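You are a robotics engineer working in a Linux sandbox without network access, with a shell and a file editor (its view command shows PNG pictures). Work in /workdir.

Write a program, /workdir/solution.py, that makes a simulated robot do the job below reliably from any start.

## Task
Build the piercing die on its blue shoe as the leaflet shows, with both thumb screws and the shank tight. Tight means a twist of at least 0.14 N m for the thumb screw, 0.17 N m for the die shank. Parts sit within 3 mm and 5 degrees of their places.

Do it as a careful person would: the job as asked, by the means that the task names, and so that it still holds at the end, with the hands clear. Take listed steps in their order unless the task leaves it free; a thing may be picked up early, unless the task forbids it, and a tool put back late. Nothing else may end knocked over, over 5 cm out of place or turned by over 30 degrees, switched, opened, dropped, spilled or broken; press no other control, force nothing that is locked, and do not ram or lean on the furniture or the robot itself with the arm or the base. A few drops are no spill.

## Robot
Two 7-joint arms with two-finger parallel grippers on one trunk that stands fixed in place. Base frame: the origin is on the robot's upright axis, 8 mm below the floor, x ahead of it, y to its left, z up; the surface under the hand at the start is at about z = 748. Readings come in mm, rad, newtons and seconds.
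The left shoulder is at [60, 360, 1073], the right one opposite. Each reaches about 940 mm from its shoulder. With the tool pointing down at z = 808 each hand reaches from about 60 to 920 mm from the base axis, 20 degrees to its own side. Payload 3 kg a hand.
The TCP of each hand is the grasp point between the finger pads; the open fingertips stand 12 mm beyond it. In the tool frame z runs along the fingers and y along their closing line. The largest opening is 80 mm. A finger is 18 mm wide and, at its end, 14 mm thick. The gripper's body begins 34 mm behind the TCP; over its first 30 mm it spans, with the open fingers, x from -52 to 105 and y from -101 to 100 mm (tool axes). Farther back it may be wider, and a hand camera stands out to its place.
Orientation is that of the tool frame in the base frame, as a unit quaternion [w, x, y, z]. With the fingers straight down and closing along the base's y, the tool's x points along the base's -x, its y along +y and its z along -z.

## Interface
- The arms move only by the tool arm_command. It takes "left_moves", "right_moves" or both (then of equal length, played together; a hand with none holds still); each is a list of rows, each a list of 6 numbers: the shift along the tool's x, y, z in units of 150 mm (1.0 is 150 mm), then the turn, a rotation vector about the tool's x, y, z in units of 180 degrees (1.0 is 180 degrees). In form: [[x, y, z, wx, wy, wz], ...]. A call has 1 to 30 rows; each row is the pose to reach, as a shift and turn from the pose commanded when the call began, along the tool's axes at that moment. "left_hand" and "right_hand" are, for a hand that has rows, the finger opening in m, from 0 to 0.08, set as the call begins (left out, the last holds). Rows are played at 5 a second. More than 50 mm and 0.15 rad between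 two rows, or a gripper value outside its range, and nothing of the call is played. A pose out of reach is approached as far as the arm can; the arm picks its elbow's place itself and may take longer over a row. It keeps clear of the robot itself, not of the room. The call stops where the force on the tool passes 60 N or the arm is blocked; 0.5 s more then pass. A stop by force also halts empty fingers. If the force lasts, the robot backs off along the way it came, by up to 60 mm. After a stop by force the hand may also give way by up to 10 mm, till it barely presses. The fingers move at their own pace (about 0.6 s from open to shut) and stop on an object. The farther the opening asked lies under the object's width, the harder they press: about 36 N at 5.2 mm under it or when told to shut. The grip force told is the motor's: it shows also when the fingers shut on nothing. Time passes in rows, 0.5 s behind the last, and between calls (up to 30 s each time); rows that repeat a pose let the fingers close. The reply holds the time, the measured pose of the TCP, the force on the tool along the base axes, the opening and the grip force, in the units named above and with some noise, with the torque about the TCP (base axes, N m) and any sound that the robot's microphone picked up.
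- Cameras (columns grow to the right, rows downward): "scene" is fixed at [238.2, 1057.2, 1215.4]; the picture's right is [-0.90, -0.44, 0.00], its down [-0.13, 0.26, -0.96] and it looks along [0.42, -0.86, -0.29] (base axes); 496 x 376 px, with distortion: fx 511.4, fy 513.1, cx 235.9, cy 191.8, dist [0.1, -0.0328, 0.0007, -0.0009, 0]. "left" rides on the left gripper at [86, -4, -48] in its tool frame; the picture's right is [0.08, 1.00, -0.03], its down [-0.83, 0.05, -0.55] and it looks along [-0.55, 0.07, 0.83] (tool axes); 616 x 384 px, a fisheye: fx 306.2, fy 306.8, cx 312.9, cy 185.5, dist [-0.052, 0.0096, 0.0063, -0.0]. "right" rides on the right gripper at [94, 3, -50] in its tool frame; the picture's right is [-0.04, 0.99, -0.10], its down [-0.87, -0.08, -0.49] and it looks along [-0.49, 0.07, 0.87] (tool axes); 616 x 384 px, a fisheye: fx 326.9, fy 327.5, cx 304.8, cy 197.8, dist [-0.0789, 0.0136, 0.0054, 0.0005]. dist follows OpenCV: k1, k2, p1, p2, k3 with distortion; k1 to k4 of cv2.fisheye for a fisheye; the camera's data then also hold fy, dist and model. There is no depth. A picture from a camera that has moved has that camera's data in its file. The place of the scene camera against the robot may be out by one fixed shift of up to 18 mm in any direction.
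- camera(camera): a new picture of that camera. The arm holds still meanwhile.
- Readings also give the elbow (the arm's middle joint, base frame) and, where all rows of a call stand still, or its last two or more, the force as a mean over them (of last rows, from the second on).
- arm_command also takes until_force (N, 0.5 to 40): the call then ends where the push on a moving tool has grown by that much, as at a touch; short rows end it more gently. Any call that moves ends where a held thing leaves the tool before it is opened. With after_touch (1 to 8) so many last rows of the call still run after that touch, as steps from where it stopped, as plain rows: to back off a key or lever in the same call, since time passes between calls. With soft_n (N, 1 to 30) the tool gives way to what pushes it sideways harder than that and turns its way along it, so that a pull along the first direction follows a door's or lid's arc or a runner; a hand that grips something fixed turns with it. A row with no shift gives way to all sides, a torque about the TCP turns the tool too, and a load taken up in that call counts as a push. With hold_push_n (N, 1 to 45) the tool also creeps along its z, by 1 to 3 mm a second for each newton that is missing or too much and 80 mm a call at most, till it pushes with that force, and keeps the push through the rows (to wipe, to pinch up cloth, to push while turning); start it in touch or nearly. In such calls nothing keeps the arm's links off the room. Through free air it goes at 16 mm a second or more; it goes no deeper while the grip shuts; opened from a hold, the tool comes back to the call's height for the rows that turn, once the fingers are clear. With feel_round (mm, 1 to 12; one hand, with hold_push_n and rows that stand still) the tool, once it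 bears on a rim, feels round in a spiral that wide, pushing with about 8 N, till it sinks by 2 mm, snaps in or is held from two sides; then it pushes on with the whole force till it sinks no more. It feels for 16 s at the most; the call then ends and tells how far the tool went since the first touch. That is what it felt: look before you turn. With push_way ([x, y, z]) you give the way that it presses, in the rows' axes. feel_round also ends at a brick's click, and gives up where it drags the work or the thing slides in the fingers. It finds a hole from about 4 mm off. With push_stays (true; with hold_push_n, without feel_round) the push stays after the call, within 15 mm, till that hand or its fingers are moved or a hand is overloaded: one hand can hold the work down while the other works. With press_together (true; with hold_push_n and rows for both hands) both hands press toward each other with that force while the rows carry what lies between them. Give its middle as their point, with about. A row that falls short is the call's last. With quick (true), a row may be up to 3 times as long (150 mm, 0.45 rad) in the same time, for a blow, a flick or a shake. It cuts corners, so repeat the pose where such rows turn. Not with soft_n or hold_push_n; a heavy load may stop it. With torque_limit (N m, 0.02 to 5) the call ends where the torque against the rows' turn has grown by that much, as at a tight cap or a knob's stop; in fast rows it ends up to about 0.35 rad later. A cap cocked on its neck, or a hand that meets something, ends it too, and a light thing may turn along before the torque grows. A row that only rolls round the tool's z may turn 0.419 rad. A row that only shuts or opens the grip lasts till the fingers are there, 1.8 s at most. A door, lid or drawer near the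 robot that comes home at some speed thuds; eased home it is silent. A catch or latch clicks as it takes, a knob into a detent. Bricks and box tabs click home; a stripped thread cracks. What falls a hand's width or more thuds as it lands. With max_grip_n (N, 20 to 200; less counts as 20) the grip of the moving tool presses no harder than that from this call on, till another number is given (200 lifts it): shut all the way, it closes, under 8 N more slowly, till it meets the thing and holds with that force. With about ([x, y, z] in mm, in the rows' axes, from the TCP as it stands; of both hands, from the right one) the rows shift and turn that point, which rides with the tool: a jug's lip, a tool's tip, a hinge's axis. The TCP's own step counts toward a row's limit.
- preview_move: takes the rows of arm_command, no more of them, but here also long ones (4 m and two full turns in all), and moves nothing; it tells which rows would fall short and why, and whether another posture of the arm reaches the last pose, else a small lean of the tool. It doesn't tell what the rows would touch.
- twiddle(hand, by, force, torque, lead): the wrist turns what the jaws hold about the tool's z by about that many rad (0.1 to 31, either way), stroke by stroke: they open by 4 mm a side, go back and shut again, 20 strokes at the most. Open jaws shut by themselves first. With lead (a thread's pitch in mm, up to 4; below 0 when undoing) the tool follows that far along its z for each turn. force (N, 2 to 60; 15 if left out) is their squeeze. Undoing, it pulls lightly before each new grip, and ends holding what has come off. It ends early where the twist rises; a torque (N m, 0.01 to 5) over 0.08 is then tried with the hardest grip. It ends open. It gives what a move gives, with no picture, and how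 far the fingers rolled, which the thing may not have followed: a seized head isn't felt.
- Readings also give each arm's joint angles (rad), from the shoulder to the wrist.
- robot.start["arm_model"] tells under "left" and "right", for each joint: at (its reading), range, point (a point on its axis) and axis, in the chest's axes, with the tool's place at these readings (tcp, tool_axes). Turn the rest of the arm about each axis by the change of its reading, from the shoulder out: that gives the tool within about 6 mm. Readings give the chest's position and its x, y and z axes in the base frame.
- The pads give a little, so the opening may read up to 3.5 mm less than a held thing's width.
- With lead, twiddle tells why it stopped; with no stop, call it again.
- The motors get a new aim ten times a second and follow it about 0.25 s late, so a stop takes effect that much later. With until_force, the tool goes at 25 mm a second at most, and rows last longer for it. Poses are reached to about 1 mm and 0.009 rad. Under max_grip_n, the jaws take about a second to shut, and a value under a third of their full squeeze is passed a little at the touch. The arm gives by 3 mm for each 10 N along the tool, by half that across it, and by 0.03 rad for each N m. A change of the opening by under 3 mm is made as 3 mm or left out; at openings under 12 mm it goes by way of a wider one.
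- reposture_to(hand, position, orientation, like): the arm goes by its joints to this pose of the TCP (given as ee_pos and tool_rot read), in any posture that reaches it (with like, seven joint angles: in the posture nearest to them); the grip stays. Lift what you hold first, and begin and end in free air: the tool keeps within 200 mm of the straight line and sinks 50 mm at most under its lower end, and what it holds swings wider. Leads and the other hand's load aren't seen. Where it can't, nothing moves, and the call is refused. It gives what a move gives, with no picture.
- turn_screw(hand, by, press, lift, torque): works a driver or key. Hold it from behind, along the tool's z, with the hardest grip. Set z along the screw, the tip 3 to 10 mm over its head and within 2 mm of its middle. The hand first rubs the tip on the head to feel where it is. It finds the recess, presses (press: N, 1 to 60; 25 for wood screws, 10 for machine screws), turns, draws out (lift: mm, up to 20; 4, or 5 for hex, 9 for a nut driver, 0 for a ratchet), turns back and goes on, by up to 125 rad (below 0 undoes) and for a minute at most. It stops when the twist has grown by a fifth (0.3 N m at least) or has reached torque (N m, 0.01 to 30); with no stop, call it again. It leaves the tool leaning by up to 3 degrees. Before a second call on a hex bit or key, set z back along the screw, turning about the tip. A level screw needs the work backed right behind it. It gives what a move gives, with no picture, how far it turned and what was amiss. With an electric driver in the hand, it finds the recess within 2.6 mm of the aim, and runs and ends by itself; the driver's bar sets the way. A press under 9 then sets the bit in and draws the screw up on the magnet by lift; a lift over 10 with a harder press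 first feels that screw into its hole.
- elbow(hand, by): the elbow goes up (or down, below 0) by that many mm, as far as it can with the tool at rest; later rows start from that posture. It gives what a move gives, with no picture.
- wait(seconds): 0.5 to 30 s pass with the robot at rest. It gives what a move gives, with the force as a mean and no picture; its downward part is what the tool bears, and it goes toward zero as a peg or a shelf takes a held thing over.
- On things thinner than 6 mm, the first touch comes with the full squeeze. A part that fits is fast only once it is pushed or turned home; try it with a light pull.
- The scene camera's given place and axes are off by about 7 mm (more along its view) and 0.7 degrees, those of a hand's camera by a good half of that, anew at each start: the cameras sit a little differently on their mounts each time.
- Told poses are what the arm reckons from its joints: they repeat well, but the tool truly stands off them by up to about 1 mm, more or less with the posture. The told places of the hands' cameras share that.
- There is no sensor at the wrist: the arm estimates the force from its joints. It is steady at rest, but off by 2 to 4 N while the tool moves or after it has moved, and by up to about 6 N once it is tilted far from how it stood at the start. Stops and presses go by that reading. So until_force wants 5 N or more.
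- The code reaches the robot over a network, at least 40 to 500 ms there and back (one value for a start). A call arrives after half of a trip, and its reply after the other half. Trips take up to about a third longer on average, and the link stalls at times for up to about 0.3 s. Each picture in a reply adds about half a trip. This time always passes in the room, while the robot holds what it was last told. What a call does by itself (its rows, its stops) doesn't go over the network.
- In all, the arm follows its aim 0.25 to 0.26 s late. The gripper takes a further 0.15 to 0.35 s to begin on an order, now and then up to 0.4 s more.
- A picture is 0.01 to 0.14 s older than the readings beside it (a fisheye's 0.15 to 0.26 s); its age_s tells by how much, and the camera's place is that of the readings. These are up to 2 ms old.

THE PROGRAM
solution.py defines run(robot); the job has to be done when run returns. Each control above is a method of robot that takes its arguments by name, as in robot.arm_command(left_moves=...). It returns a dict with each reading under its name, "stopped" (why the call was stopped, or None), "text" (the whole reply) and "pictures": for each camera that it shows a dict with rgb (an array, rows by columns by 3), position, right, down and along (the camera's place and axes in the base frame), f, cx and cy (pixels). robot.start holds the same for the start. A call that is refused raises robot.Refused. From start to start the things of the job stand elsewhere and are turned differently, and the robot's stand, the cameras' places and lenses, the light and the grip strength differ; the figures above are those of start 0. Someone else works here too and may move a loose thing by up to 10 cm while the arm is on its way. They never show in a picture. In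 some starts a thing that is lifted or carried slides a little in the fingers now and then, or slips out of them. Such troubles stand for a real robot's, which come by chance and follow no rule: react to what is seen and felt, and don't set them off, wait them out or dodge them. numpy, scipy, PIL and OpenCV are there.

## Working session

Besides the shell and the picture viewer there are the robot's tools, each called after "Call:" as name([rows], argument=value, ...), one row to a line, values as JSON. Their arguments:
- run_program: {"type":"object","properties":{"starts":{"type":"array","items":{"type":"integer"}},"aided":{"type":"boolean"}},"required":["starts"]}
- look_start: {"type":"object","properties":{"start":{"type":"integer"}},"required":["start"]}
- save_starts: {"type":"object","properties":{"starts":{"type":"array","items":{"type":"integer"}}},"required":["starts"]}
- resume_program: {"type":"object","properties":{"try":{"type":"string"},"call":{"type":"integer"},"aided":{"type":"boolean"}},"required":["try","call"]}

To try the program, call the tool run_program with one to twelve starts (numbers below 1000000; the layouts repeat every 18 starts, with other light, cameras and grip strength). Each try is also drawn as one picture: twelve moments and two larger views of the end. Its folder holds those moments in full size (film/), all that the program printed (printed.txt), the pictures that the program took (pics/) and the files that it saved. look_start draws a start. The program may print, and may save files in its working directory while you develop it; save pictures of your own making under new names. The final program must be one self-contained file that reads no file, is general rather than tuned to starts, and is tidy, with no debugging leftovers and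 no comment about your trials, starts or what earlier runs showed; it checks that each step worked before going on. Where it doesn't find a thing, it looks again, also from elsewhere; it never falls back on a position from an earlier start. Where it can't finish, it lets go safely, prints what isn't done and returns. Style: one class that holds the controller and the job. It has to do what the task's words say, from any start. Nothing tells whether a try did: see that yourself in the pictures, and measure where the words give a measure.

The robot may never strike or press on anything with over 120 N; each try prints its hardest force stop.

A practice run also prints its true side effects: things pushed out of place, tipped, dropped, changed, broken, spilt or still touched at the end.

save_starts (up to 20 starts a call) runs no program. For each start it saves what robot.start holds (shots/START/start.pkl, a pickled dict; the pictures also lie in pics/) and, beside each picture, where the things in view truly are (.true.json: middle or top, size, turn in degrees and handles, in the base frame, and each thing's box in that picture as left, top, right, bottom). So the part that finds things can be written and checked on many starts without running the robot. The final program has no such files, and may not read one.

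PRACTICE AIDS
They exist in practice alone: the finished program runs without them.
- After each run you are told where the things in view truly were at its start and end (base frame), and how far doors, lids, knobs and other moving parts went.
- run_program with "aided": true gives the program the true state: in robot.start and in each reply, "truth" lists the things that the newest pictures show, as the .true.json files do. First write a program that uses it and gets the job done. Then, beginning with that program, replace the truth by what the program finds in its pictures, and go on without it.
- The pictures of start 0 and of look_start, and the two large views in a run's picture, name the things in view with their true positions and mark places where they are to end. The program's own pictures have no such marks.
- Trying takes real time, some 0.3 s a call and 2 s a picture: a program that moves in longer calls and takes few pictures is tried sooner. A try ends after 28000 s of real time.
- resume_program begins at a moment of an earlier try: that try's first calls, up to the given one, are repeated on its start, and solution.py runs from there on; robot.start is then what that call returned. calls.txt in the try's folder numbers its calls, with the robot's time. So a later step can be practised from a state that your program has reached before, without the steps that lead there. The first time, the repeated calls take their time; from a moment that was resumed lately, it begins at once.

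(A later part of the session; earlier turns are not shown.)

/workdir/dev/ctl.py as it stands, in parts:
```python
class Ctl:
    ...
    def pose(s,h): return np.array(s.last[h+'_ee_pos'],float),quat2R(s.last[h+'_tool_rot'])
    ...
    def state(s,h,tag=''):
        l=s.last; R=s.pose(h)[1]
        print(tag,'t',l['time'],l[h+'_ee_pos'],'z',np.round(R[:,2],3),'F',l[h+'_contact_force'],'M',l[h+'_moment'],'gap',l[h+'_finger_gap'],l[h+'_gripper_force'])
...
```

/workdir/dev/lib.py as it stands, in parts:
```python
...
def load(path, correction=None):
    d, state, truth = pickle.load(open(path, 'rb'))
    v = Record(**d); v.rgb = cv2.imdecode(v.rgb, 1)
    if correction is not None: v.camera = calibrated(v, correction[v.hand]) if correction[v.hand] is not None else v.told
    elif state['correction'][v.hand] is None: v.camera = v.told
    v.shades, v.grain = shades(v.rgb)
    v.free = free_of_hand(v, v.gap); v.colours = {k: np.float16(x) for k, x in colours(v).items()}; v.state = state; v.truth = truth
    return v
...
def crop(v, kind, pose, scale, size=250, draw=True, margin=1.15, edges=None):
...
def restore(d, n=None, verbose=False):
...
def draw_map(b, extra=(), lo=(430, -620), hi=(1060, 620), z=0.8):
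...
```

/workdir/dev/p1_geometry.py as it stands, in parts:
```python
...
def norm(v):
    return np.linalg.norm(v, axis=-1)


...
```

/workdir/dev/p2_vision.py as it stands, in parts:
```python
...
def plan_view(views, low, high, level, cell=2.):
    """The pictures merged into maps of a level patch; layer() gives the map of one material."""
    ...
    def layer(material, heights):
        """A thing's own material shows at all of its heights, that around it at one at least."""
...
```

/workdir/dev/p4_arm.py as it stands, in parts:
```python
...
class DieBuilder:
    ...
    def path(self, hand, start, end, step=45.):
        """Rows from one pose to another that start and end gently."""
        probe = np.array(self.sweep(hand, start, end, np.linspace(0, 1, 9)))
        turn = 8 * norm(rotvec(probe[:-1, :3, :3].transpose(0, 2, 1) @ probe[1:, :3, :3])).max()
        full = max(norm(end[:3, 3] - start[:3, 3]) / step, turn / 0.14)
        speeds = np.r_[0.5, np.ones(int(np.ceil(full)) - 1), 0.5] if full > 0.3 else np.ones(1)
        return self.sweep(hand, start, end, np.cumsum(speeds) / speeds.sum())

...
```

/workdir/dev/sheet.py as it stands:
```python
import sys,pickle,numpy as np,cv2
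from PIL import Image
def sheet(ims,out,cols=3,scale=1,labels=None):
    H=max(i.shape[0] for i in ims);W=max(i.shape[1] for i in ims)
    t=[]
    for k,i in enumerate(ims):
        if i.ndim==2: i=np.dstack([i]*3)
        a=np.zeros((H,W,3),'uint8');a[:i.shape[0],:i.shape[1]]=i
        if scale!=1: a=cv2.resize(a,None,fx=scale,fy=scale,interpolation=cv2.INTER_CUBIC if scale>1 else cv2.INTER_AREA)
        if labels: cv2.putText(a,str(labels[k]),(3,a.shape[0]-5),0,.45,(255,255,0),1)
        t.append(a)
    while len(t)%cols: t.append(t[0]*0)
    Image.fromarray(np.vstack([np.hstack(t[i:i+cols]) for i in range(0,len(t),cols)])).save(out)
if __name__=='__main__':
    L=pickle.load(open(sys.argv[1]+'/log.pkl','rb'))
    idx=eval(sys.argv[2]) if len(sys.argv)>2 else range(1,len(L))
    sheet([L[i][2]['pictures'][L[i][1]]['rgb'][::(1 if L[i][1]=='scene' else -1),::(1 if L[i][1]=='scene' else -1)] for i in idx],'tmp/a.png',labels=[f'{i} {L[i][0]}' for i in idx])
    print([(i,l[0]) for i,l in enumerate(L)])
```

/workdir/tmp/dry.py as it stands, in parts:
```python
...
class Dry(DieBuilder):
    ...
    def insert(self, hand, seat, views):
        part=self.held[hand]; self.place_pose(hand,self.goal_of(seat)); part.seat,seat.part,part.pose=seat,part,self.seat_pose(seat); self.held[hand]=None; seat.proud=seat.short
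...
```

View /workdir/tmp/pv.png

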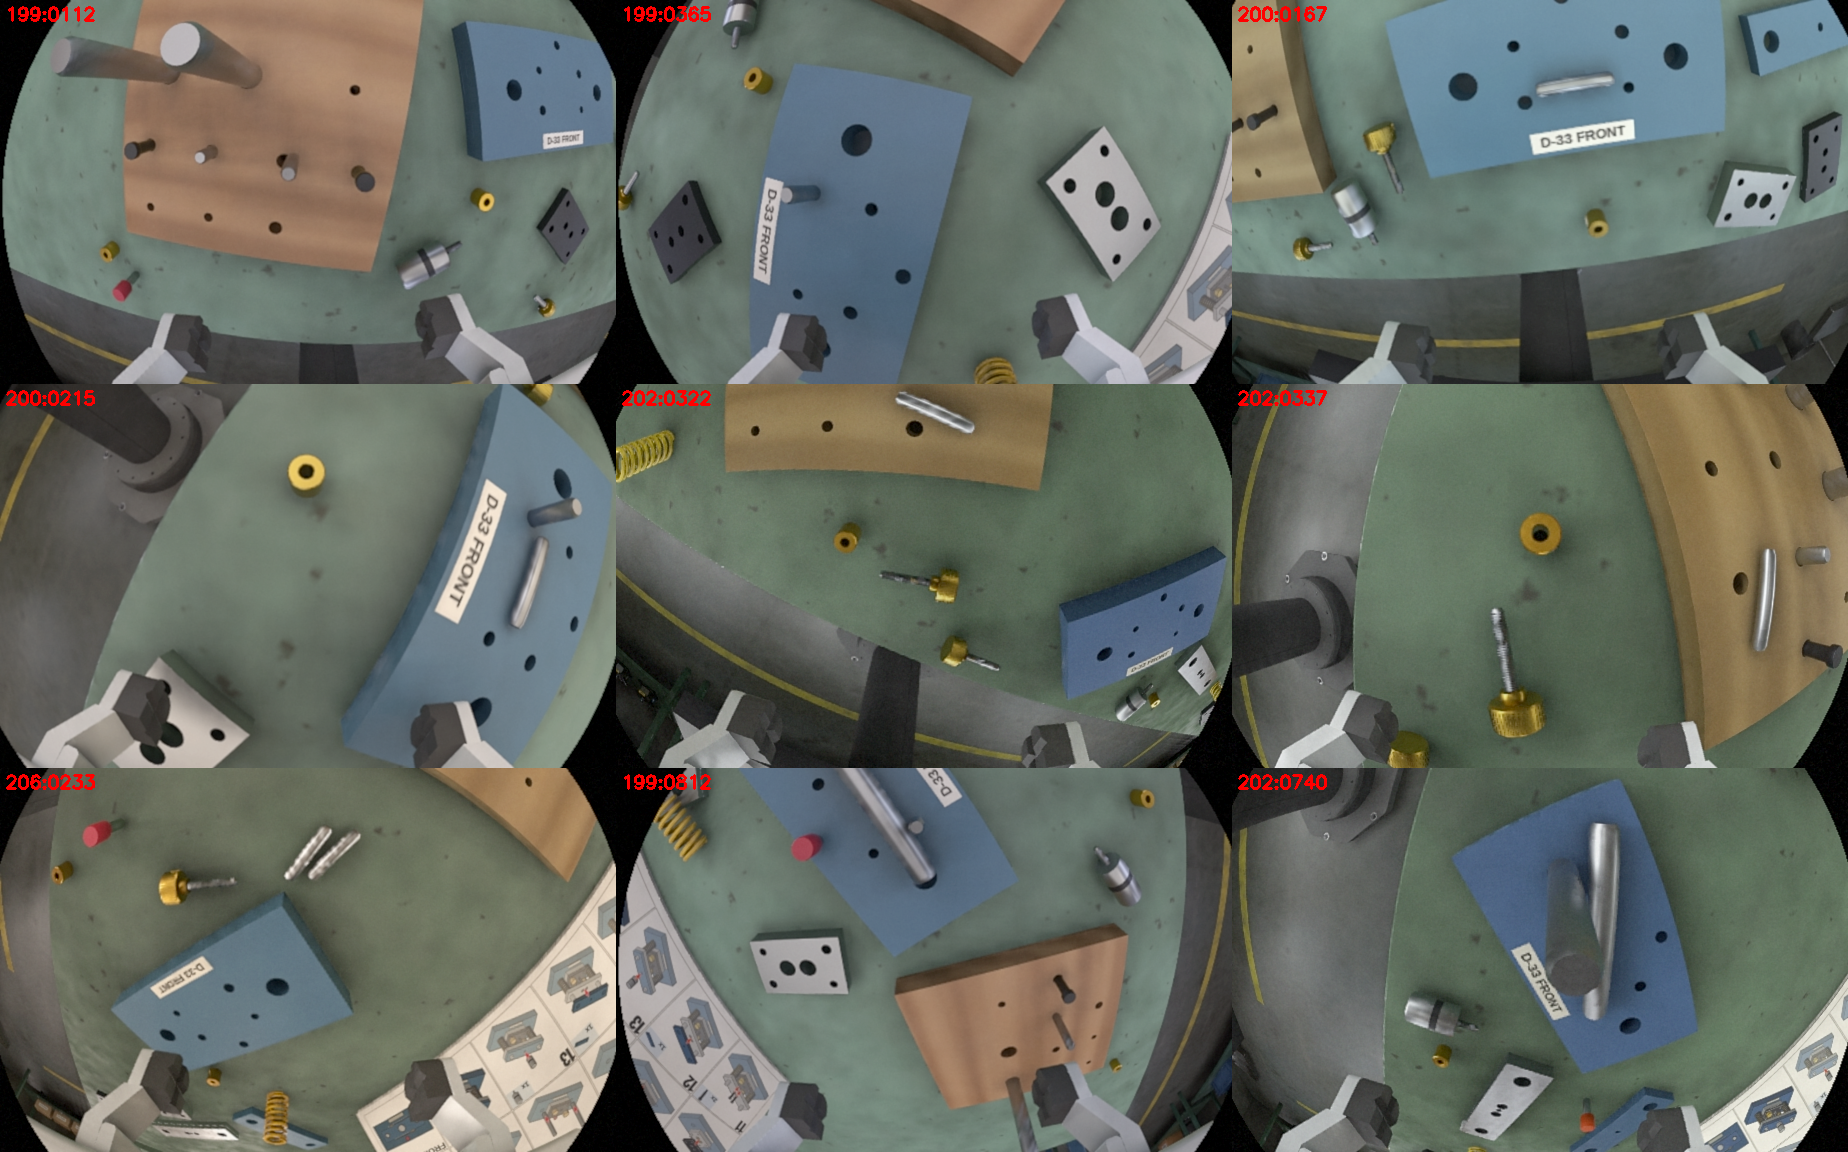

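```bash
cd /workdir; export W=110; X="slab\|visit\|CHECKP"; ./lgr 022_start200 1027 1270 "$X" | head -12; echo; ./lgr 022_start207 630 730 "$X"| head -14; echo;  ./lgr 022_start204 1072 1210 "$X"| head -18; echo; ./lgr 022_start203 1138 1316 "$X"| head -14; echo;  ./lgr 022_start203 630 721 "$X"| head -12; echo;  ./lgr 022_start199 806 1693 "$X\|confirm\|plan\|grip \|in hand"| head -22
```

```text
[1027 t1656] INJECT post [654.9 111.8 965.6] 120.45
[1028 t1657] FAILURE the post slipped out of the fingers
[1063 t1696] found post 0.34 [ 746.59 -620.7 748.99] 0.00
[1077 t1712] confirm post 0.94 [0.88 0.92] [691.58 333. 856.87] [-0.17 0.16 -0.18]
[1077 t1712] plan post left 0.45 [ 0. 0. -7.5] [ 0. 0. -1.] [ 0. 0. -1.]
[1080 t1714] confirm post 0.93 [0.88 0.91 0.91] [691.62 333.01 856.91] [0.04 0.01 0.04]
[1084 t1721] grip 14.40 15.03 [ 0.14 0. -6.91] [ 0. -0.7 0.8]
[1088 t1726] INJECT post [665.3 174.3 908.7] 63.20
[1089 t1727] FAILURE the post slipped out of the fingers
[1130 t1781] found post 0.25 [1139.46 -547.76 748.91] 0.00
[1130 t1781] relay? post None ((5.55), (2.27))
[1136 t1795] confirm post 0.05 [0.09 0.06] [ 746.41 -621.03 748.98] [-0.18 -0.33 -0. ]

[630 t1050] INJECT post [738.6 209.4 983.4] 133.91
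[631 t1051] FAILURE the post slipped out of the fingers
[666 t1092] found post 0.47 [1109.02 -617.67 750.26] 0.00
[679 t1116] confirm post 0.78 [0.67 0.87] [778.3 255.57 860.94] [-0.27 -0.49 -0.17]
[679 t1116] plan post left 0.47 [ 0. 0. -7.5] [ 0. 0. -1.] [ 0. 0. -1.]
[682 t1119] confirm post 0.68 [0.67 0.86 0.5 ] [778.3 255.56 860.97] [ 0.01 -0.01 0.04]
[686 t1126] grip 15.40 15.59 [-0.01 0. -7.47] [-0.2 -0.7 2.6]
[690 t1133] INJECT post [694.8 65.7 894. ] 44.21
[691 t1134] FAILURE the post slipped out of the fingers
[726 t1179] found post 0.44 [ 950.8 -621.06 750.18] 0.00
[726 t1179] relay? post None None
[726 t1179] FAILURE no hand gets at the post
[728 t1186] relay? post None None
[728 t1186] FAILURE no hand gets at the post

[1072 t1756] INJECT post [696.5 224.5 936.2] 82.24
[1073 t1758] FAILURE the post slipped out of the fingers
[1081 t1768] found post 0.36 [759.93 187.9 753.3 ] 0.00
[1093 t1785] confirm post 0.91 [0.9 0.88] [694.6 452.5 864.83] [-0.04 0.07 0.05]
[1093 t1785] plan post left 0.47 [ 0. 0. -7.5] [ 0. 0. -1.] [ 0. 0. -1.]
[1096 t1788] confirm post 0.93 [0.93 0.88 0.94] [694.61 452.51 864.98] [0.01 0.01 0.14]
[1100 t1795] grip 15.10 15.72 [ 0.11 0. -7.18] [ 0.8 -1.2 2.9]
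[1104 t1803] in hand post 0.90 0.90 [0.1 0.41 2.69] -1.05
[1109 t1813] touch post left 0.14 of 19.65 [-0.01 0.5 0.14] [ 0.7 -1.2 2.5]
[1113 t1818] SEATED post 0.87 0.31 0.14 [(-0.8)]
[1113 t1818] relay? post None ((7.33), (2.49))
[1119 t1831] confirm post 0.43 [0.5 0.38] [760.38 188.16 752.98] [ 0.45 0.26 -0.31]
[1119 t1831] FAILURE the post is no longer where it was
[1127 t1841] found post 0.27 [727.95 291.86 752.5 ] 0.00
[1127 t1841] relay? post None ((7.79), (2.49))
[1133 t1856] found post 0.42 [725.63 298.35 752.24] 0.00
[1133 t1856] confirm post 0.61 [0.33 0.88] [725.58 298.4 752.11] [-0.05 0.05 -0.13]
[1133 t1856] plan post left 5.69 [24.72 0. 15.94] [-0.08 0.25 -0.97] [ 0.18 -0.18 -0.97]

[1138 t2054] INJECT spring [723. 49.1 937.7] 139.35
[1139 t2055] FAILURE the spring slipped out of the fingers
[1174 t2102] found spring 0.40 [635.6 49.78 753.2 ] 0.00
[1186 t2124] found spring 0.75 [ 695.13 -182.45 801.73] 1.00
[1186 t2124] confirm spring 0.86 [0.82 0.88] [ 695.12 -182.43 801.27] [-0.01 0.02 -0.46]
[1186 t2124] plan spring right 1.16 [-0. 0. -4.5] [ 0. 0. -1.] [ 0. 0. -1.]
[1189 t2129] confirm spring 0.82 [0.84 0.9 0.7 ] [ 695.13 -182.42 801.01] [ 0.01 0.01 -0.26]
[1193 t2137] grip 24.60 26.53 [ 0.3 0. -4.51] [0.2 0.5 1. ]
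[1197 t2144] in hand spring 0.35 0.63 [-0.19 -0.01 2.81] -6.00
[1200 t2156] touch spring left 3.52 of 96.32 [ 0.39 -0.13 3.53] [-0.1 0.7 0.2]
[1210 t2169] SEATED spring 0.68 -1.45 3.52 [(-0.6)]
[1210 t2169] relay? spring None ((6.70), (1.95))
[1217 t2195] found spring 0.27 [635.79 49.47 752.99] 0.00
[1217 t2195] confirm spring 0.39 [0.39 0.41] [636.08 49.71 752.8 ] [ 0.29 0.24 -0.19]

[630 t1138] INJECT button [718.3 160.7 826.7] 66.68
[631 t1139] FAILURE the button slipped out of the fingers
[673 t1196] found button 0.47 [734.12 279.9 747.9 ] 0.00
[685 t1213] found button 0.61 [742.86 131.96 755.51] 1.00
[685 t1213] confirm button 0.75 [0.8 0.68] [742.83 132.02 755.64] [-0.03 0.06 0.13]
[685 t1213] plan button left 1.42 [1.5 0. 4.5] [ 0. 0. -1.] [ 0. 0. -1.]
[688 t1218] confirm button 0.76 [0.81 0.69 0.73] [742.8 132.06 755.79] [-0.03 0.04 0.15]
[693 t1226] grip 13.20 14.74 [1.34 0. 4.01] [0.9 1.8 0.2]
[697 t1232] in hand button 0.23 0.75 [ 0.13 -0.32 1.77] -0.45
[701 t1239] touch button left 16.42 of 15.72 [ 0.6 -0.77 16.42] [-0.3 1.5 -1.8]
[702 t1243] wrung 12 [ 1.31 -0.8 16.42] [-1. 2.7 12. ]
[703 t1247] felt [-2.39 -0.96 6.62] [-2.3 1.8 -2.1]

[806 t1204] INJECT post [ 713. -187.2 874.6] 42.13
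[807 t1205] FAILURE the post slipped out of the fingers
[858 t1277] found post 0.37 [ 711.79 -187.81 760.07] 0.00
[883 t1313] touch post left 31.77 of 18.54 [ 1.44 0.01 31.77] [-0.8 -1.3 -0.1]
[884 t1316] wrung 12 [ 1.48 0.37 31.77] [ 1.8 -0.6 11.2]
[885 t1333] felt [ 0.93 -0.02 31.88] [ 0.6 -3.6 5.7]
[886 t1337] wrung 20 [ 0.52 3.29 17.38] [-0.3 0.8 19.2]
[887 t1354] felt [-0.9 0.01 17.38] [ 3. -3. 7.]
[888 t1357] wrung 30 [-0.42 0. 17.38] [-1.3 -4.4 29.5]
[903 t1378] touch post left 18.90 of 18.54 [ 4.22 1.87 18.91] [ 1.4 -1.4 0.1]
[904 t1381] wrung 12 [ 4.83 1.22 19.02] [ 2.2 -0.5 9.9]
[905 t1398] felt [ 3.73 2.88 19.1 ] [-0.8 -2.3 7.5]
[906 t1402] wrung 20 [ 4.79 2.26 19.11] [-2. -5.6 20.5]
[907 t1413] felt [0.59 5.2 0.82] [ 1.8 -0.9 0.3]
[911 t1417] SEATED post 0.70 -0.09 0.82 []
[911 t1417] relay? post None ((9.34), (2.28))
[917 t1428] found post 0.27 [ 759.24 -280.85 760.29] 0.00
[932 t1458] set down post [ 710. -508.43 738.11] [0.37 0.03 0.03]
[947 t1478] found post 0.38 [ 709.13 -618.08 737.94] 0.00
[962 t1507] touch post left 0.30 of 18.54 [-0.04 -0.37 0.31] [ 0.1 -2.2 1.4]
[966 t1511] SEATED post 0.88 0.62 0.30 [(-0.6)]
[978 t1530] FAILURE the spring is no longer where it was
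```

```bash
cd /workdir; export W=130; X="slab\|visit\|CHECKP"; ./lgr 022_start200 848 996 "$X\|located\|confirm" | head -24; echo; ./lgr 022_start202 514 643 "$X\|confirm"| head -22; echo; ./lgr 022_start207 474 600 "$X\|confirm"| head -22; echo; ./lgr 022_start202 421 436 "$X"| head -22; 
```

```text
[848 t1324] INJECT stripper [669.3 39.1 824.6] 69.22
[849 t1326] FAILURE the stripper slipped out of the fingers
[858 t1342] found stripper 0.99 [579.26 25.24 752.95] 1.00
[858 t1342] relay? stripper None None
[858 t1342] site stripper [ 20. -100. 0.] 2.19 [599.26 -74.76 752.95]
[864 t1350] rub left [579.56 25.27 772.7 ] [ 0. 0. -1.] [ 17.39 -88.3 0. ]
[877 t1372] rub left [592.1 -30.94 772.65] [ 0. 0. -1.] [ 7.96 -48.76 0. ]
[890 t1394] SLID stripper [-4.55 0.33 0. ] 0.02
[902 t1408] found stripper 0.99 [597.99 -70.2 753.14] 1.00
[902 t1408] plan stripper left 2.48 [20.35 -0. 1.36] [ 0.05 -0.12 -0.99] [ 0.03 -0.13 -0.99]
[910 t1419] grip 48.80 48.87 [20.48 -0. 0.91] [-0.2 0. 1.9]
[914 t1424] in hand stripper 0.97 0.97 [ 0.06 0.32 -0.22] -0.16
[916 t1429] touch stripper left 9.57 of 12.21 [-0.14 0.44 9.57] [ 0.7 -0.7 0.2]
[917 t1432] wrung 12 [0.25 0.34 9.21] [-4.8 0. 11.2]
[918 t1436] wrung 20 [0.57 0.16 9.18] [-5.2 0.9 18.6]
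[919 t1440] wrung 30 [ 0.84 -0.19 8.92] [-6.9 -0.3 29.2]
[930 t1453] in hand stripper 0.98 0.99 [0.34 0.21 0.39] -0.09
[932 t1456] touch stripper left 12.38 of 12.21 [ 0.25 -0.22 12.39] [ 0. -0.1 -1.1]
[933 t1460] wrung 12 [-0.16 0.41 9.77] [-1.8 -1.1 9.7]
[934 t1477] felt [-1.19 0.5 9.68] [ 4.5 -4. 6.2]
[935 t1481] wrung 20 [-1.05 0.74 9.46] [ 1.6 -2.9 18.1]
[936 t1491] felt [ 1.35 -0.76 9.63] [-1.2 -0.8 2.1]
[937 t1495] wrung 30 [ 1.59 -0.98 9.2 ] [-7.4 3.3 29.3]
[938 t1496] FAILURE the stripper does not find its seat

[514 t748] INJECT stop pin [ 800.2 -139.7 802.8] 24.79
[523 t759] found stop pin 0.70 [ 800.31 -139.45 782.45] 1.00
[536 t773] found stop pin 0.77 [ 800.18 -139.57 782.47] 1.00
[536 t773] plan stop pin right 1.03 [ 1.16 0. -4.35] [ 0.17 -0.2 -0.97] [ 0.26 -0.02 -0.97]
[543 t783] grip 12.40 13.43 [ 1.37 0. -4.53] [-0.6 0. 1.6]
[548 t784] FAILURE the right arm does not get the stop pin to its place
[552 t792] set down stop pin [ 800. -139.9 782.63] [ 0.6 -0.13 -0.5 ]
[571 t818] found stop pin 0.66 [ 799.97 -139.71 782.84] 1.00
[571 t818] plan stop pin right 1.15 [-1.15 0. -2.77] [ 0.25 0.29 -0.92] [ 0.38 0.04 -0.92]
[578 t830] grip 12.40 13.43 [-1.55 0. -2.53] [ 0.2 -1.9 0.1]
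[583 t832] FAILURE the right arm does not get the stop pin to its place
[587 t840] set down stop pin [ 800. -139.6 782.63] [0.2 0.55 0.1 ]
[604 t861] found stop pin 0.71 [ 799.07 -139.74 782.48] 1.00
[604 t861] plan stop pin right 1.83 [ 3.18 -0. -3.18] [ 0.54 -0.45 -0.71] [ 0.7 0.08 -0.71]
[611 t871] grip 12.40 13.43 [ 3.02 -0. -3.05] [-1.7 -1.5 0.3]
[615 t877] in hand stop pin 0.76 0.82 [ 1.74 0.01 -0.57] -0.35
[618 t882] touch stop pin left 11.36 of 11.51 [-2.25 -2.04 11.37] [-0.4 -1. 0.5]
[619 t884] wrung 12 [-3.55 -2.67 11.47] [ 1.2 1.8 10.2]
[620 t901] felt [-4.18 -0.74 11.47] [-1.9 -1.2 5.4]
[621 t903] wrung 20 [-4.98 -1.58 10.77] [-0.6 -1.2 17.3]
[622 t920] felt [-3.03 -3.03 10.57] [-1.9 0.7 8. ]
[623 t922] wrung 30 [-4.37 -4.28 8.68] [ 0.1 1.6 28.9]

[474 t805] INJECT stripper [ 666. -146. 829.5] 71.47
[475 t807] FAILURE the stripper slipped out of the fingers
[483 t816] found stripper 0.27 [ 667.13 -190.86 766.55] 1.00
[495 t831] found stripper 0.30 [ 667.43 -190.99 766.51] 1.00
[495 t831] plan stripper right 2.15 [20.29 0. 0.86] [ 0.07 0.11 -0.99] [ 0.01 0.13 -0.99]
[503 t844] grip 50.50 50.66 [20.65 0. 1.17] [1.1 1.1 1.8]
[504 t846] FAILURE the stripper slipped out of the fingers
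[512 t856] found stripper 0.33 [ 668.99 -191.13 766.4 ] 1.00
[524 t872] found stripper 0.31 [ 668.94 -190.84 766.59] 1.00
[524 t872] plan stripper right 2.10 [20.48 -0. -0.83] [ 0.15 0.21 -0.97] [ 0.02 0.26 -0.97]
[532 t884] grip 50.50 50.66 [20.15 -0. -0.42] [ 0.8 -3.2 -1.1]
[536 t890] in hand stripper 0.94 0.93 [ 0.12 0.46 -0.26] -0.05
[539 t897] touch stripper left -0.16 of 12.66 [ 0.33 -0.26 -0.17] [ 1.6 -0.5 -2.6]
[543 t901] SEATED stripper 0.83 -0.11 -0.16 [(-0.1)]
[556 t928] found screw 0.66 [615.63 344.74 753.36] 0.00
[556 t928] plan screw left 2.36 [-5.3 -0. 3.18] [-0.11 -0.7 -0.71] [ 0.42 -0.57 -0.71]
[563 t940] grip 20.00 21.43 [-5.34 -0. 2.88] [ 0.9 -2.8 1. ]
[567 t948] in hand screw 0.83 0.91 [-1.04 -0.01 0.79] 3.07
[572 t956] touch screw left 31.58 of 32.15 [ 0.13 0.32 31.59] [-0.2 -2.7 -0.6]
[573 t959] wrung 12 [-2.71 -0.76 5.27] [-1.3 -4. -0.8]
[577 t963] SEATED screw 0.84 5.04 5.26 [(4.3)]
[589 t982] found screw 0.70 [609.24 166.29 753.42] 0.00

[421 t653] FAILURE the fingers did not get the dowel
[421 t653] GIVEUP the fingers did not get the dowel
[423 t656] relay? die plate None None
[423 t656] site die plate [-40. -20. 0.] 0.93 [ 833.08 -372.47 761.52]
[430 t669] located die plate [79.36 45.35 -0.77] 0.46
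[430 t669] rub right [ 941.61 -317.69 783.36] [ 0.75 -0.13 -0.64] [-78.94 -43.22 0. ]
[433 t675] SLID die plate [-120.73 62.79 0. ] -0.46
[433 t675] FAILURE the die plate does not slide to its place
[435 t677] relay? die plate None None
[435 t677] site die plate [-120. -20. 0.] 2.86 [ 832.44 -327.12 760.75]
```

```bash
cd /workdir; export W=150; X="visit\|CHECKP"; ./lgr 022_start202 84 236 "$X\|confirm\|found\|slab\|grip \|plan " | head -14; ./lgr 022_start202 524 530 "$X"; grep -n "UNREACH" runs/022_start202/log.txt | sed -n '1,40p' | grep "\[54[0-9]" | cut -c1-170; sed -n '545,546p' runs/022_start202/trace.txt | cut -c1-300;  ./lgr 022_start202 795 865 "$X\|slab"; cat > tmp/mp.py <<'E'
import sys; sys.path.insert(0,'/workdir/dev')
from lib import *
ims=[draw_map(restore('/workdir/runs/'+d, int(n))) for d,n in zip(sys.argv[1::2],sys.argv[2::2])]
sheet(ims,'/workdir/tmp/a.png',cols=1)
E
ls runs/022_start202/v | awk '$1>"0425" && $1<"0440"'; python tmp/mp.py 022_start202 430
```

```text
[89 t159] set down spring [680. 451.49 807.59] [-0.02 -0.61 -2.52]
[113 t192] INJECT punch plate [ 716.1 -197.7 794.7] 34.95
[114 t194] FAILURE the punch plate slipped out of the fingers
[122 t202] site shoe [-160. -10. 0.] 19.48 [721.76 21.49 769.2 ]
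[139 t234] set down shank [622.65 -70.33 758.16] [0. 0.14 0.42]
[159 t267] set down screw [635. 177.3 756.72] [-0.35 0.78 0.01]
[169 t286] located shoe [ 0.1 -0.05 0.17] -0.03
[169 t286] rub left [860.78 68.07 792.26] [ 0.5 -0. -0.87] [-89.83 -5.58 0. ]
[183 t309] located shoe [-49.32 0.54 0.23] 10.04
[183 t309] rub left [835.62 31.98 792.28] [ 0.42 -0. -0.91] [-89.6 -8.49 0. ]
[197 t332] located shoe [-59.55 -5.42 0.5 ] 2.69
[197 t332] rub left [780.78 27.93 790.84] [ 0.09 0.02 -1. ] [-56.2 -5.56 0. ]
[211 t355] located shoe [-41.21 -3.76 -0.23] 1.60
[211 t355] SLID shoe [-6.34 -7.86 -0. ] -14.31
[530 t766] slab shoe 1.00 [732.1 21.56 769.33] [ 0.12 0.1 -0.1 ] 46.16
435:[545 t784 r730] UNREACHED right [757.87  48.57 821.06] [ 0.26 -0.02 -0.97] [ 0.96 -0.06  0.26] 682.386 1.693
436:[546 t784 r731] UNREACHED right [757.87  48.57 821.06] [ 0.26 -0.02 -0.97] [ 0.96 -0.06  0.26] 682.386 1.693
437:[547 t784 r731] UNREACHED right [757.9   48.47 821.06] [ 0.21  0.15 -0.97] [0.78 0.57 0.26] 674.384 2.471
438:[548 t784 r731] UNREACHED right [757.87  48.57 821.06] [ 0.26 -0.02 -0.97] [ 0.96 -0.06  0.26] 682.386 1.693
545 preview_move {'right_moves': 9}  right hand would fall short: row 4, 5, 6, 7, 8, 9 (row 4: joint 1 at its end (1 is at the shoulder); short by 30.0 mm and 0.122 rad; another posture of the arm reaches the last pose)
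546 preview_move {'right_moves': 9}  right hand would fall short: row 4, 5, 6, 7, 8, 9 (row 4: joint 1 at its end (1 is at the shoulder); short by 30.0 mm and 0.122 rad; another posture of the arm reaches the last pose)
[795 t1219] relay? post None None
[795 t1219] FAILURE no hand gets at the post
[795 t1219] GIVEUP no hand gets at the post
[804 t1236] located shoe [3.55 1.31 0.37] -0.08
[804 t1236] shove left 0 [102.29 110.07 -0. ] [655.09 95.97 770.31] [ 0.28 -0.26 -0.92] [-0.67 0.64 -0.38]
[809 t1251] shoved [-5.5 5.3 -1.2]
[818 t1263] located shoe [ 41.4 -49.15 -0.14] -9.83
[818 t1263] shove right 1 [ 17.86 121.82 -0. ] [724.89 -62.14 773.7 ] [ 0.07 0.05 -1. ] [0.8 0.59 0.09]
[825 t1286] shoved [-5. -3.2 0.3]
[834 t1295] located shoe [26.37 17.26 -0.53] -1.61
[834 t1295] rub right [828.48 -45.44 791.35] [ 0.34 -0.06 -0.94] [80.65 39.94 0. ]
[835 t1295] SLID shoe [13.54 90.76 0. ] -2.82
[835 t1295] FAILURE the shoe does not slide to its place
[843 t1304] located shoe [-0.1 0.27 0.27] -0.02
[843 t1304] rub right [825.62 -41.76 791.95] [ 0.21 0.37 -0.91] [80.78 39.69 0. ]
[844 t1304] SLID shoe [13.78 90.7 -0. ] -2.80
[844 t1304] FAILURE the shoe does not slide to its place
[852 t1312] located shoe [ 0.09 -0.02 -0.13] 0.01
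[852 t1312] rub right [828.46 -45.2 791.5 ] [ 0.34 -0.06 -0.94] [80.75 39.74 0. ]
[853 t1312] SLID shoe [13.73 90.63 0. ] -2.81
[853 t1312] FAILURE the shoe does not slide to its place
[861 t1321] located shoe [-0.12 -0.07 0.04] 0.01
[861 t1321] rub right [799.25 -9.86 792.16] [ 0.11 0.63 -0.77] [80.75 39.75 0. ]
[862 t1321] SLID shoe [13.77 90.77 0. ] -2.83
[862 t1321] FAILURE the shoe does not slide to its place
[862 t1321] GIVEUP the shoe does not slide to its place
[864 t1324] MEM 262
0427.pkl
0430.pkl
0438.pkl
```

View /workdir/tmp/a.png

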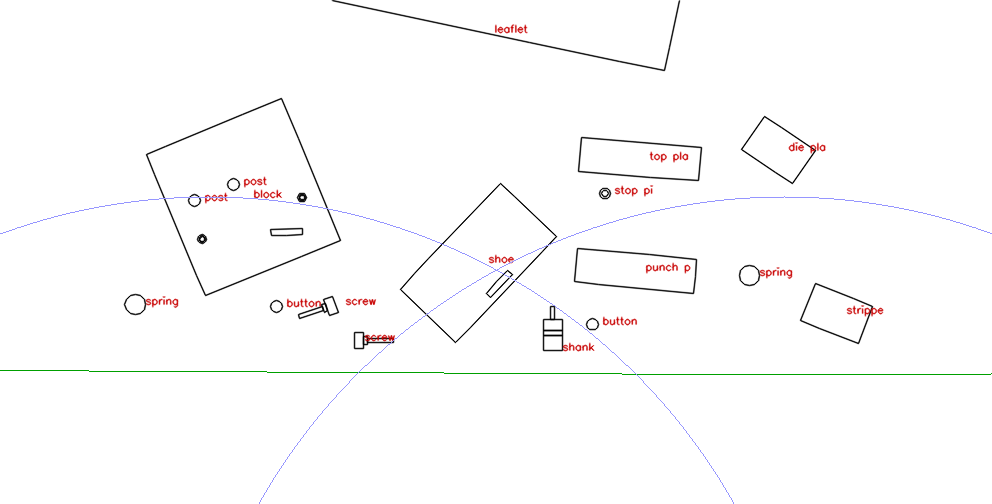

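```bash
cd /workdir; for d in runs/02*; do echo -n "$(basename $d): "; grep -o "joint [0-9] at its end" $d/trace.txt | sort | uniq -c | tr -s ' \n' ' ' | sed 's/ at its end//g'; echo " other posture: $(grep -c 'another posture' $d/trace.txt)"; done; cat > tmp/jq.py <<'E'
import sys,pickle,glob,numpy as np
np.set_printoptions(precision=2,suppress=True,linewidth=200)
for d in sys.argv[1:]:
    fs=sorted(glob.glob('/workdir/runs/'+d+'/v/*.pkl'))
    Q=[]
    for f in fs[::3]:
        v,st,T=pickle.load(open(f,'rb')); r=st['reading']
        Q.append([v['n'],*r['left_joint angles'],*r['right_joint angles']])
    Q=np.array(Q); print(d,'max|q1,q3,q5| L',np.abs(Q[:,[1,3,5]]).max(0),'R',np.abs(Q[:,[8,10,12]]).max(0))
    if len(sys.argv)==2: print(Q[::6,[0,8,9,10,11,12,13,14]])
E
python tmp/jq.py 022_start202;  python tmp/jq.py 022_start206 022_start199 020_start182 020_start186 020_start195 021_start197; python -c "
import pickle,glob;s=pickle.load(open(glob.glob('/workdir/shots/*/start.pkl')[0],'rb'));print(s['arm_model']['right']['range'], s['arm_model']['right']['at'])"
```

```text
020_start180:  9 joint 7  other posture: 11
020_start182:  6 joint 6 2 joint 7  other posture: 2
020_start183:  7 joint 7  other posture: 7
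020_start186:  13 joint 7  other posture: 20
020_start187:  2 joint 7  other posture: 3
020_start190:  4 joint 7  other posture: 6
020_start192:  1 joint 7  other posture: 1
020_start193:  7 joint 7  other posture: 35
020_start194:  1 joint 1 3 joint 7  other posture: 7
020_start195:  3 joint 7  other posture: 6
020_start196:  other posture: 2
020_start197:  3 joint 7  other posture: 3
021_start180:  other posture: 0
021_start183:  1 joint 6  other posture: 1
021_start187:  other posture: 0
021_start190:  other posture: 0
021_start192:  other posture: 0
021_start193:  other posture: 0
021_start195:  other posture: 0
021_start197:  other posture: 0
022_start199:  other posture: 1
022_start200:  4 joint 1  other posture: 4
022_start202:  26 joint 1  other posture: 38
022_start203:  other posture: 0
022_start204:  8 joint 1  other posture: 8
022_start206:  24 joint 1  other posture: 24
022_start207:  other posture: 0
022_start209:  13 joint 1  other posture: 13
022_start202 max|q1,q3,q5| L [0.99 0.86 1.55] R [2.86 2.24 2.45]
[[  5.    -0.12  -0.4   -0.41   2.58  -0.2    0.93  -0.39]
 [ 65.    -0.32  -0.37  -0.22   2.58  -0.1    0.92  -0.46]
 [180.     0.16  -0.47  -0.69   2.58  -0.35   0.96  -0.26]
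 [267.     0.33   0.33  -0.52   1.77   0.16   1.18  -0.23]
 [334.    -0.04  -0.41  -0.49   2.58  -0.24   0.94  -0.36]
 [430.     2.78  -1.21  -2.24   1.03  -1.15   1.14  -1.92]
 [526.     2.86  -1.26  -2.02   1.55  -1.5    1.07  -1.83]
 [634.     2.85  -1.71  -1.7    1.44  -2.45   1.11  -1.84]
 [720.     0.97  -1.44  -1.18   2.47  -1.18   1.7    0.35]
 [840.     2.8   -1.53  -1.76   1.24  -1.55   1.15  -2.83]]
022_start206 max|q1,q3,q5| L [1.24 1.12 0.81] R [2.86 2.48 2.  ]
022_start199 max|q1,q3,q5| L [2.83 2.2  1.59] R [2.86 2.41 1.59]
020_start182 max|q1,q3,q5| L [1.15 0.9  1.44] R [0.89 0.69 0.87]
020_start186 max|q1,q3,q5| L [1.   0.68 1.27] R [1.09 0.85 0.87]
020_start195 max|q1,q3,q5| L [0.94 0.89 0.92] R [2.52 2.46 1.29]
021_start197 max|q1,q3,q5| L [0.95 0.83 2.28] R [1.27 0.8  0.84]
[[-2.86234, 2.86234], [-1.72788, 1.72788], [-2.86234, 2.86234], [0.10472, 3.03687], [-2.86234, 2.86234], [-0.57596, 3.12414], [-3.64774, 2.07694]] [0.10873, -0.30648, 0.12165, 2.42304, 0.04224, 1.02294, 0.20176]
```

```bash
cd /workdir; cat > tmp/c1.py <<'E'
import sys; sys.path.insert(0,'/workdir/dev')
from lib import *
ims=[];lab=[]
def prev(d,n,k=2):
    fs=[f for f in sorted(glob.glob(f'/workdir/runs/{d}/v/*.pkl')) if int(f[-8:-4])<=n]; return [load(f) for f in fs[-k:]]
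for d,n,kind in (('022_start200',215,'dowel'),('022_start202',337,'dowel'),('022_start204',1119,'post'),('022_start203',1217,'spring'),('022_start200',1136,'post')):
    for v in prev(d,n):
        p=[p for p in v.state['parts'] if p.kind==kind and p.pose is not None and abs(p.pose[2,2])<.5]
        p=min(p,key=lambda p:norm(p.pose[:3,3]-v.camera[:3,3]))
        for dr in (0,1): ims.append(crop(v,kind,p.pose,v.state['scale'],300,draw=dr,margin=1.3)); lab.append(f'{d[-3:]}:{v.n}')
sheet(ims,'/workdir/tmp/a.png',cols=4,labels=lab)
E
python tmp/c1.py
```

```text
(no output)
```

View /workdir/tmp/a.png

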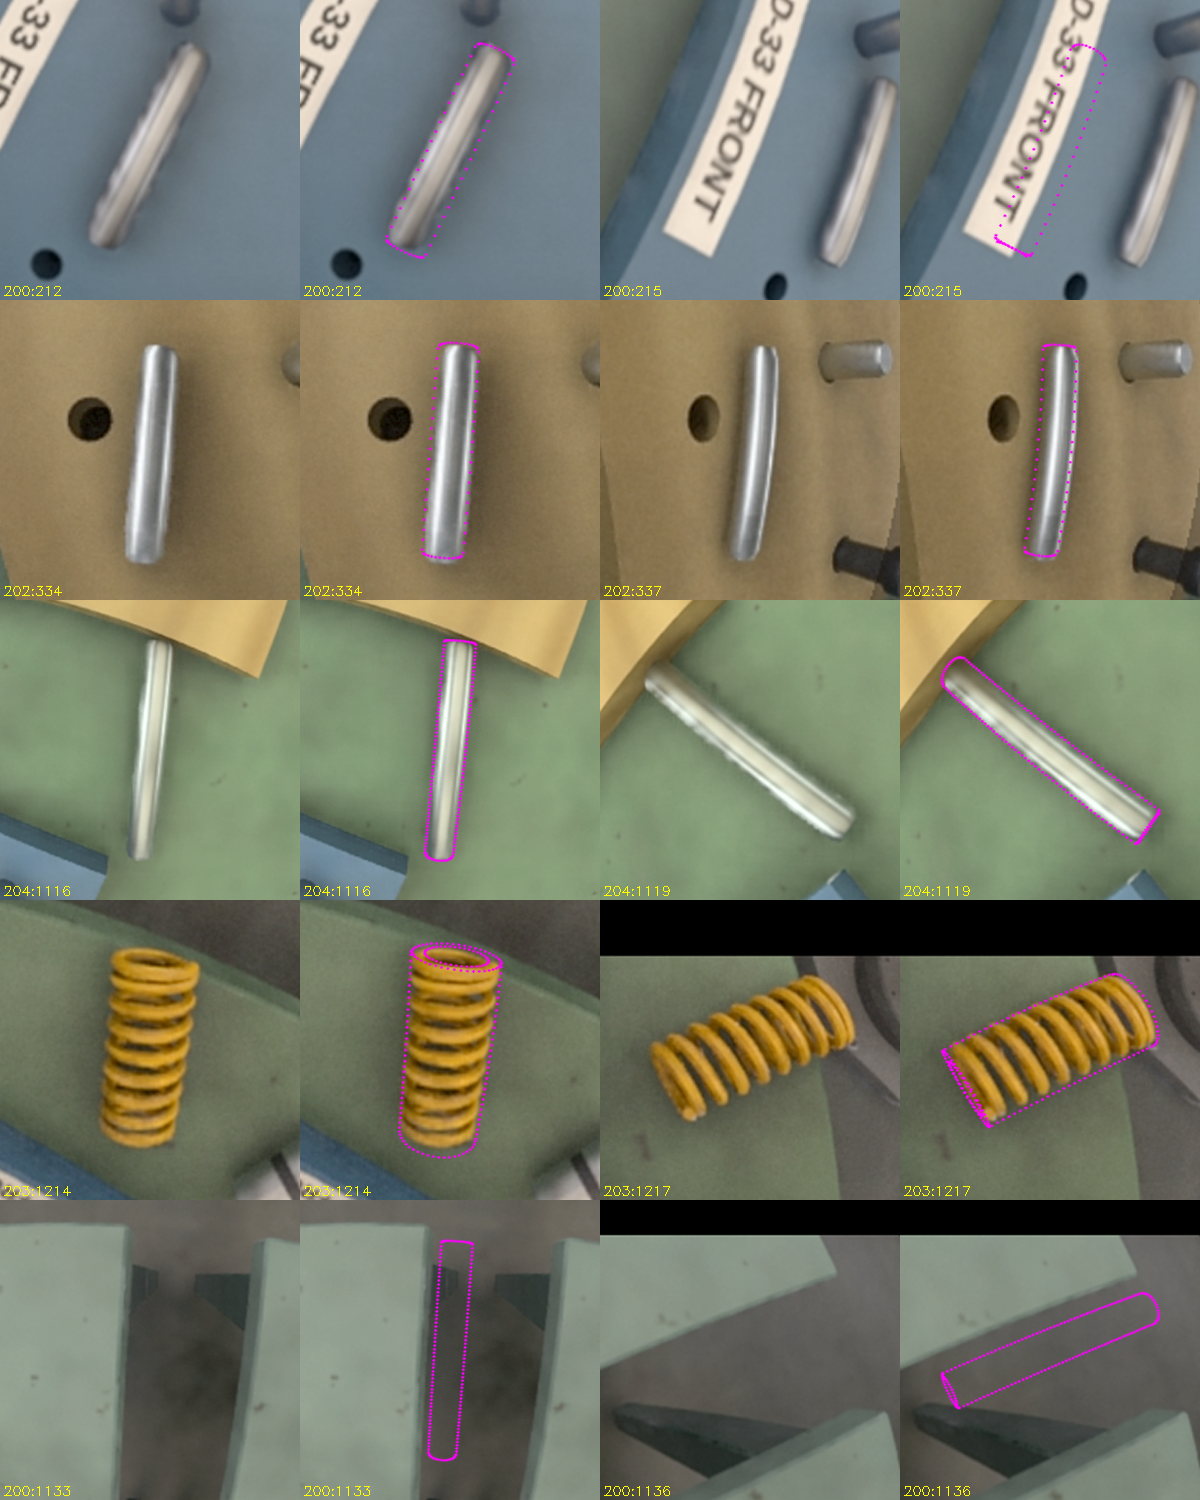

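```bash
cd /workdir; cat > tmp/c2.py <<'E'
import sys; sys.path.insert(0,'/workdir/dev')
from lib import *
ims=[];lab=[]
for d in sorted(glob.glob('/workdir/runs/022*'))+sorted(glob.glob('/workdir/runs/021*'))[:4]:
    b=restore(d); fs=sorted(glob.glob(d+'/v/*.pkl'))[:8]; views=[load(f,b.correction) for f in fs]
    plan=plan_view(views,(400,-800),(1150,800),b.level,2.5)
    g=plan.layer('bench',(0,)); im=np.dstack([np.uint8(255*np.clip(g,0,1))]*3).copy()
    cv2.polylines(im,[np.int32((b.bench-(400,-800))[:,::-1]/2.5)],True,(255,0,0))
    ims.append(im[::-1,::-1]); lab.append(d[-3:])
sheet(ims,'/workdir/tmp/a.png',cols=3,labels=lab,scale=0.8)
E
python tmp/c2.py
```

```text
(no output)
```

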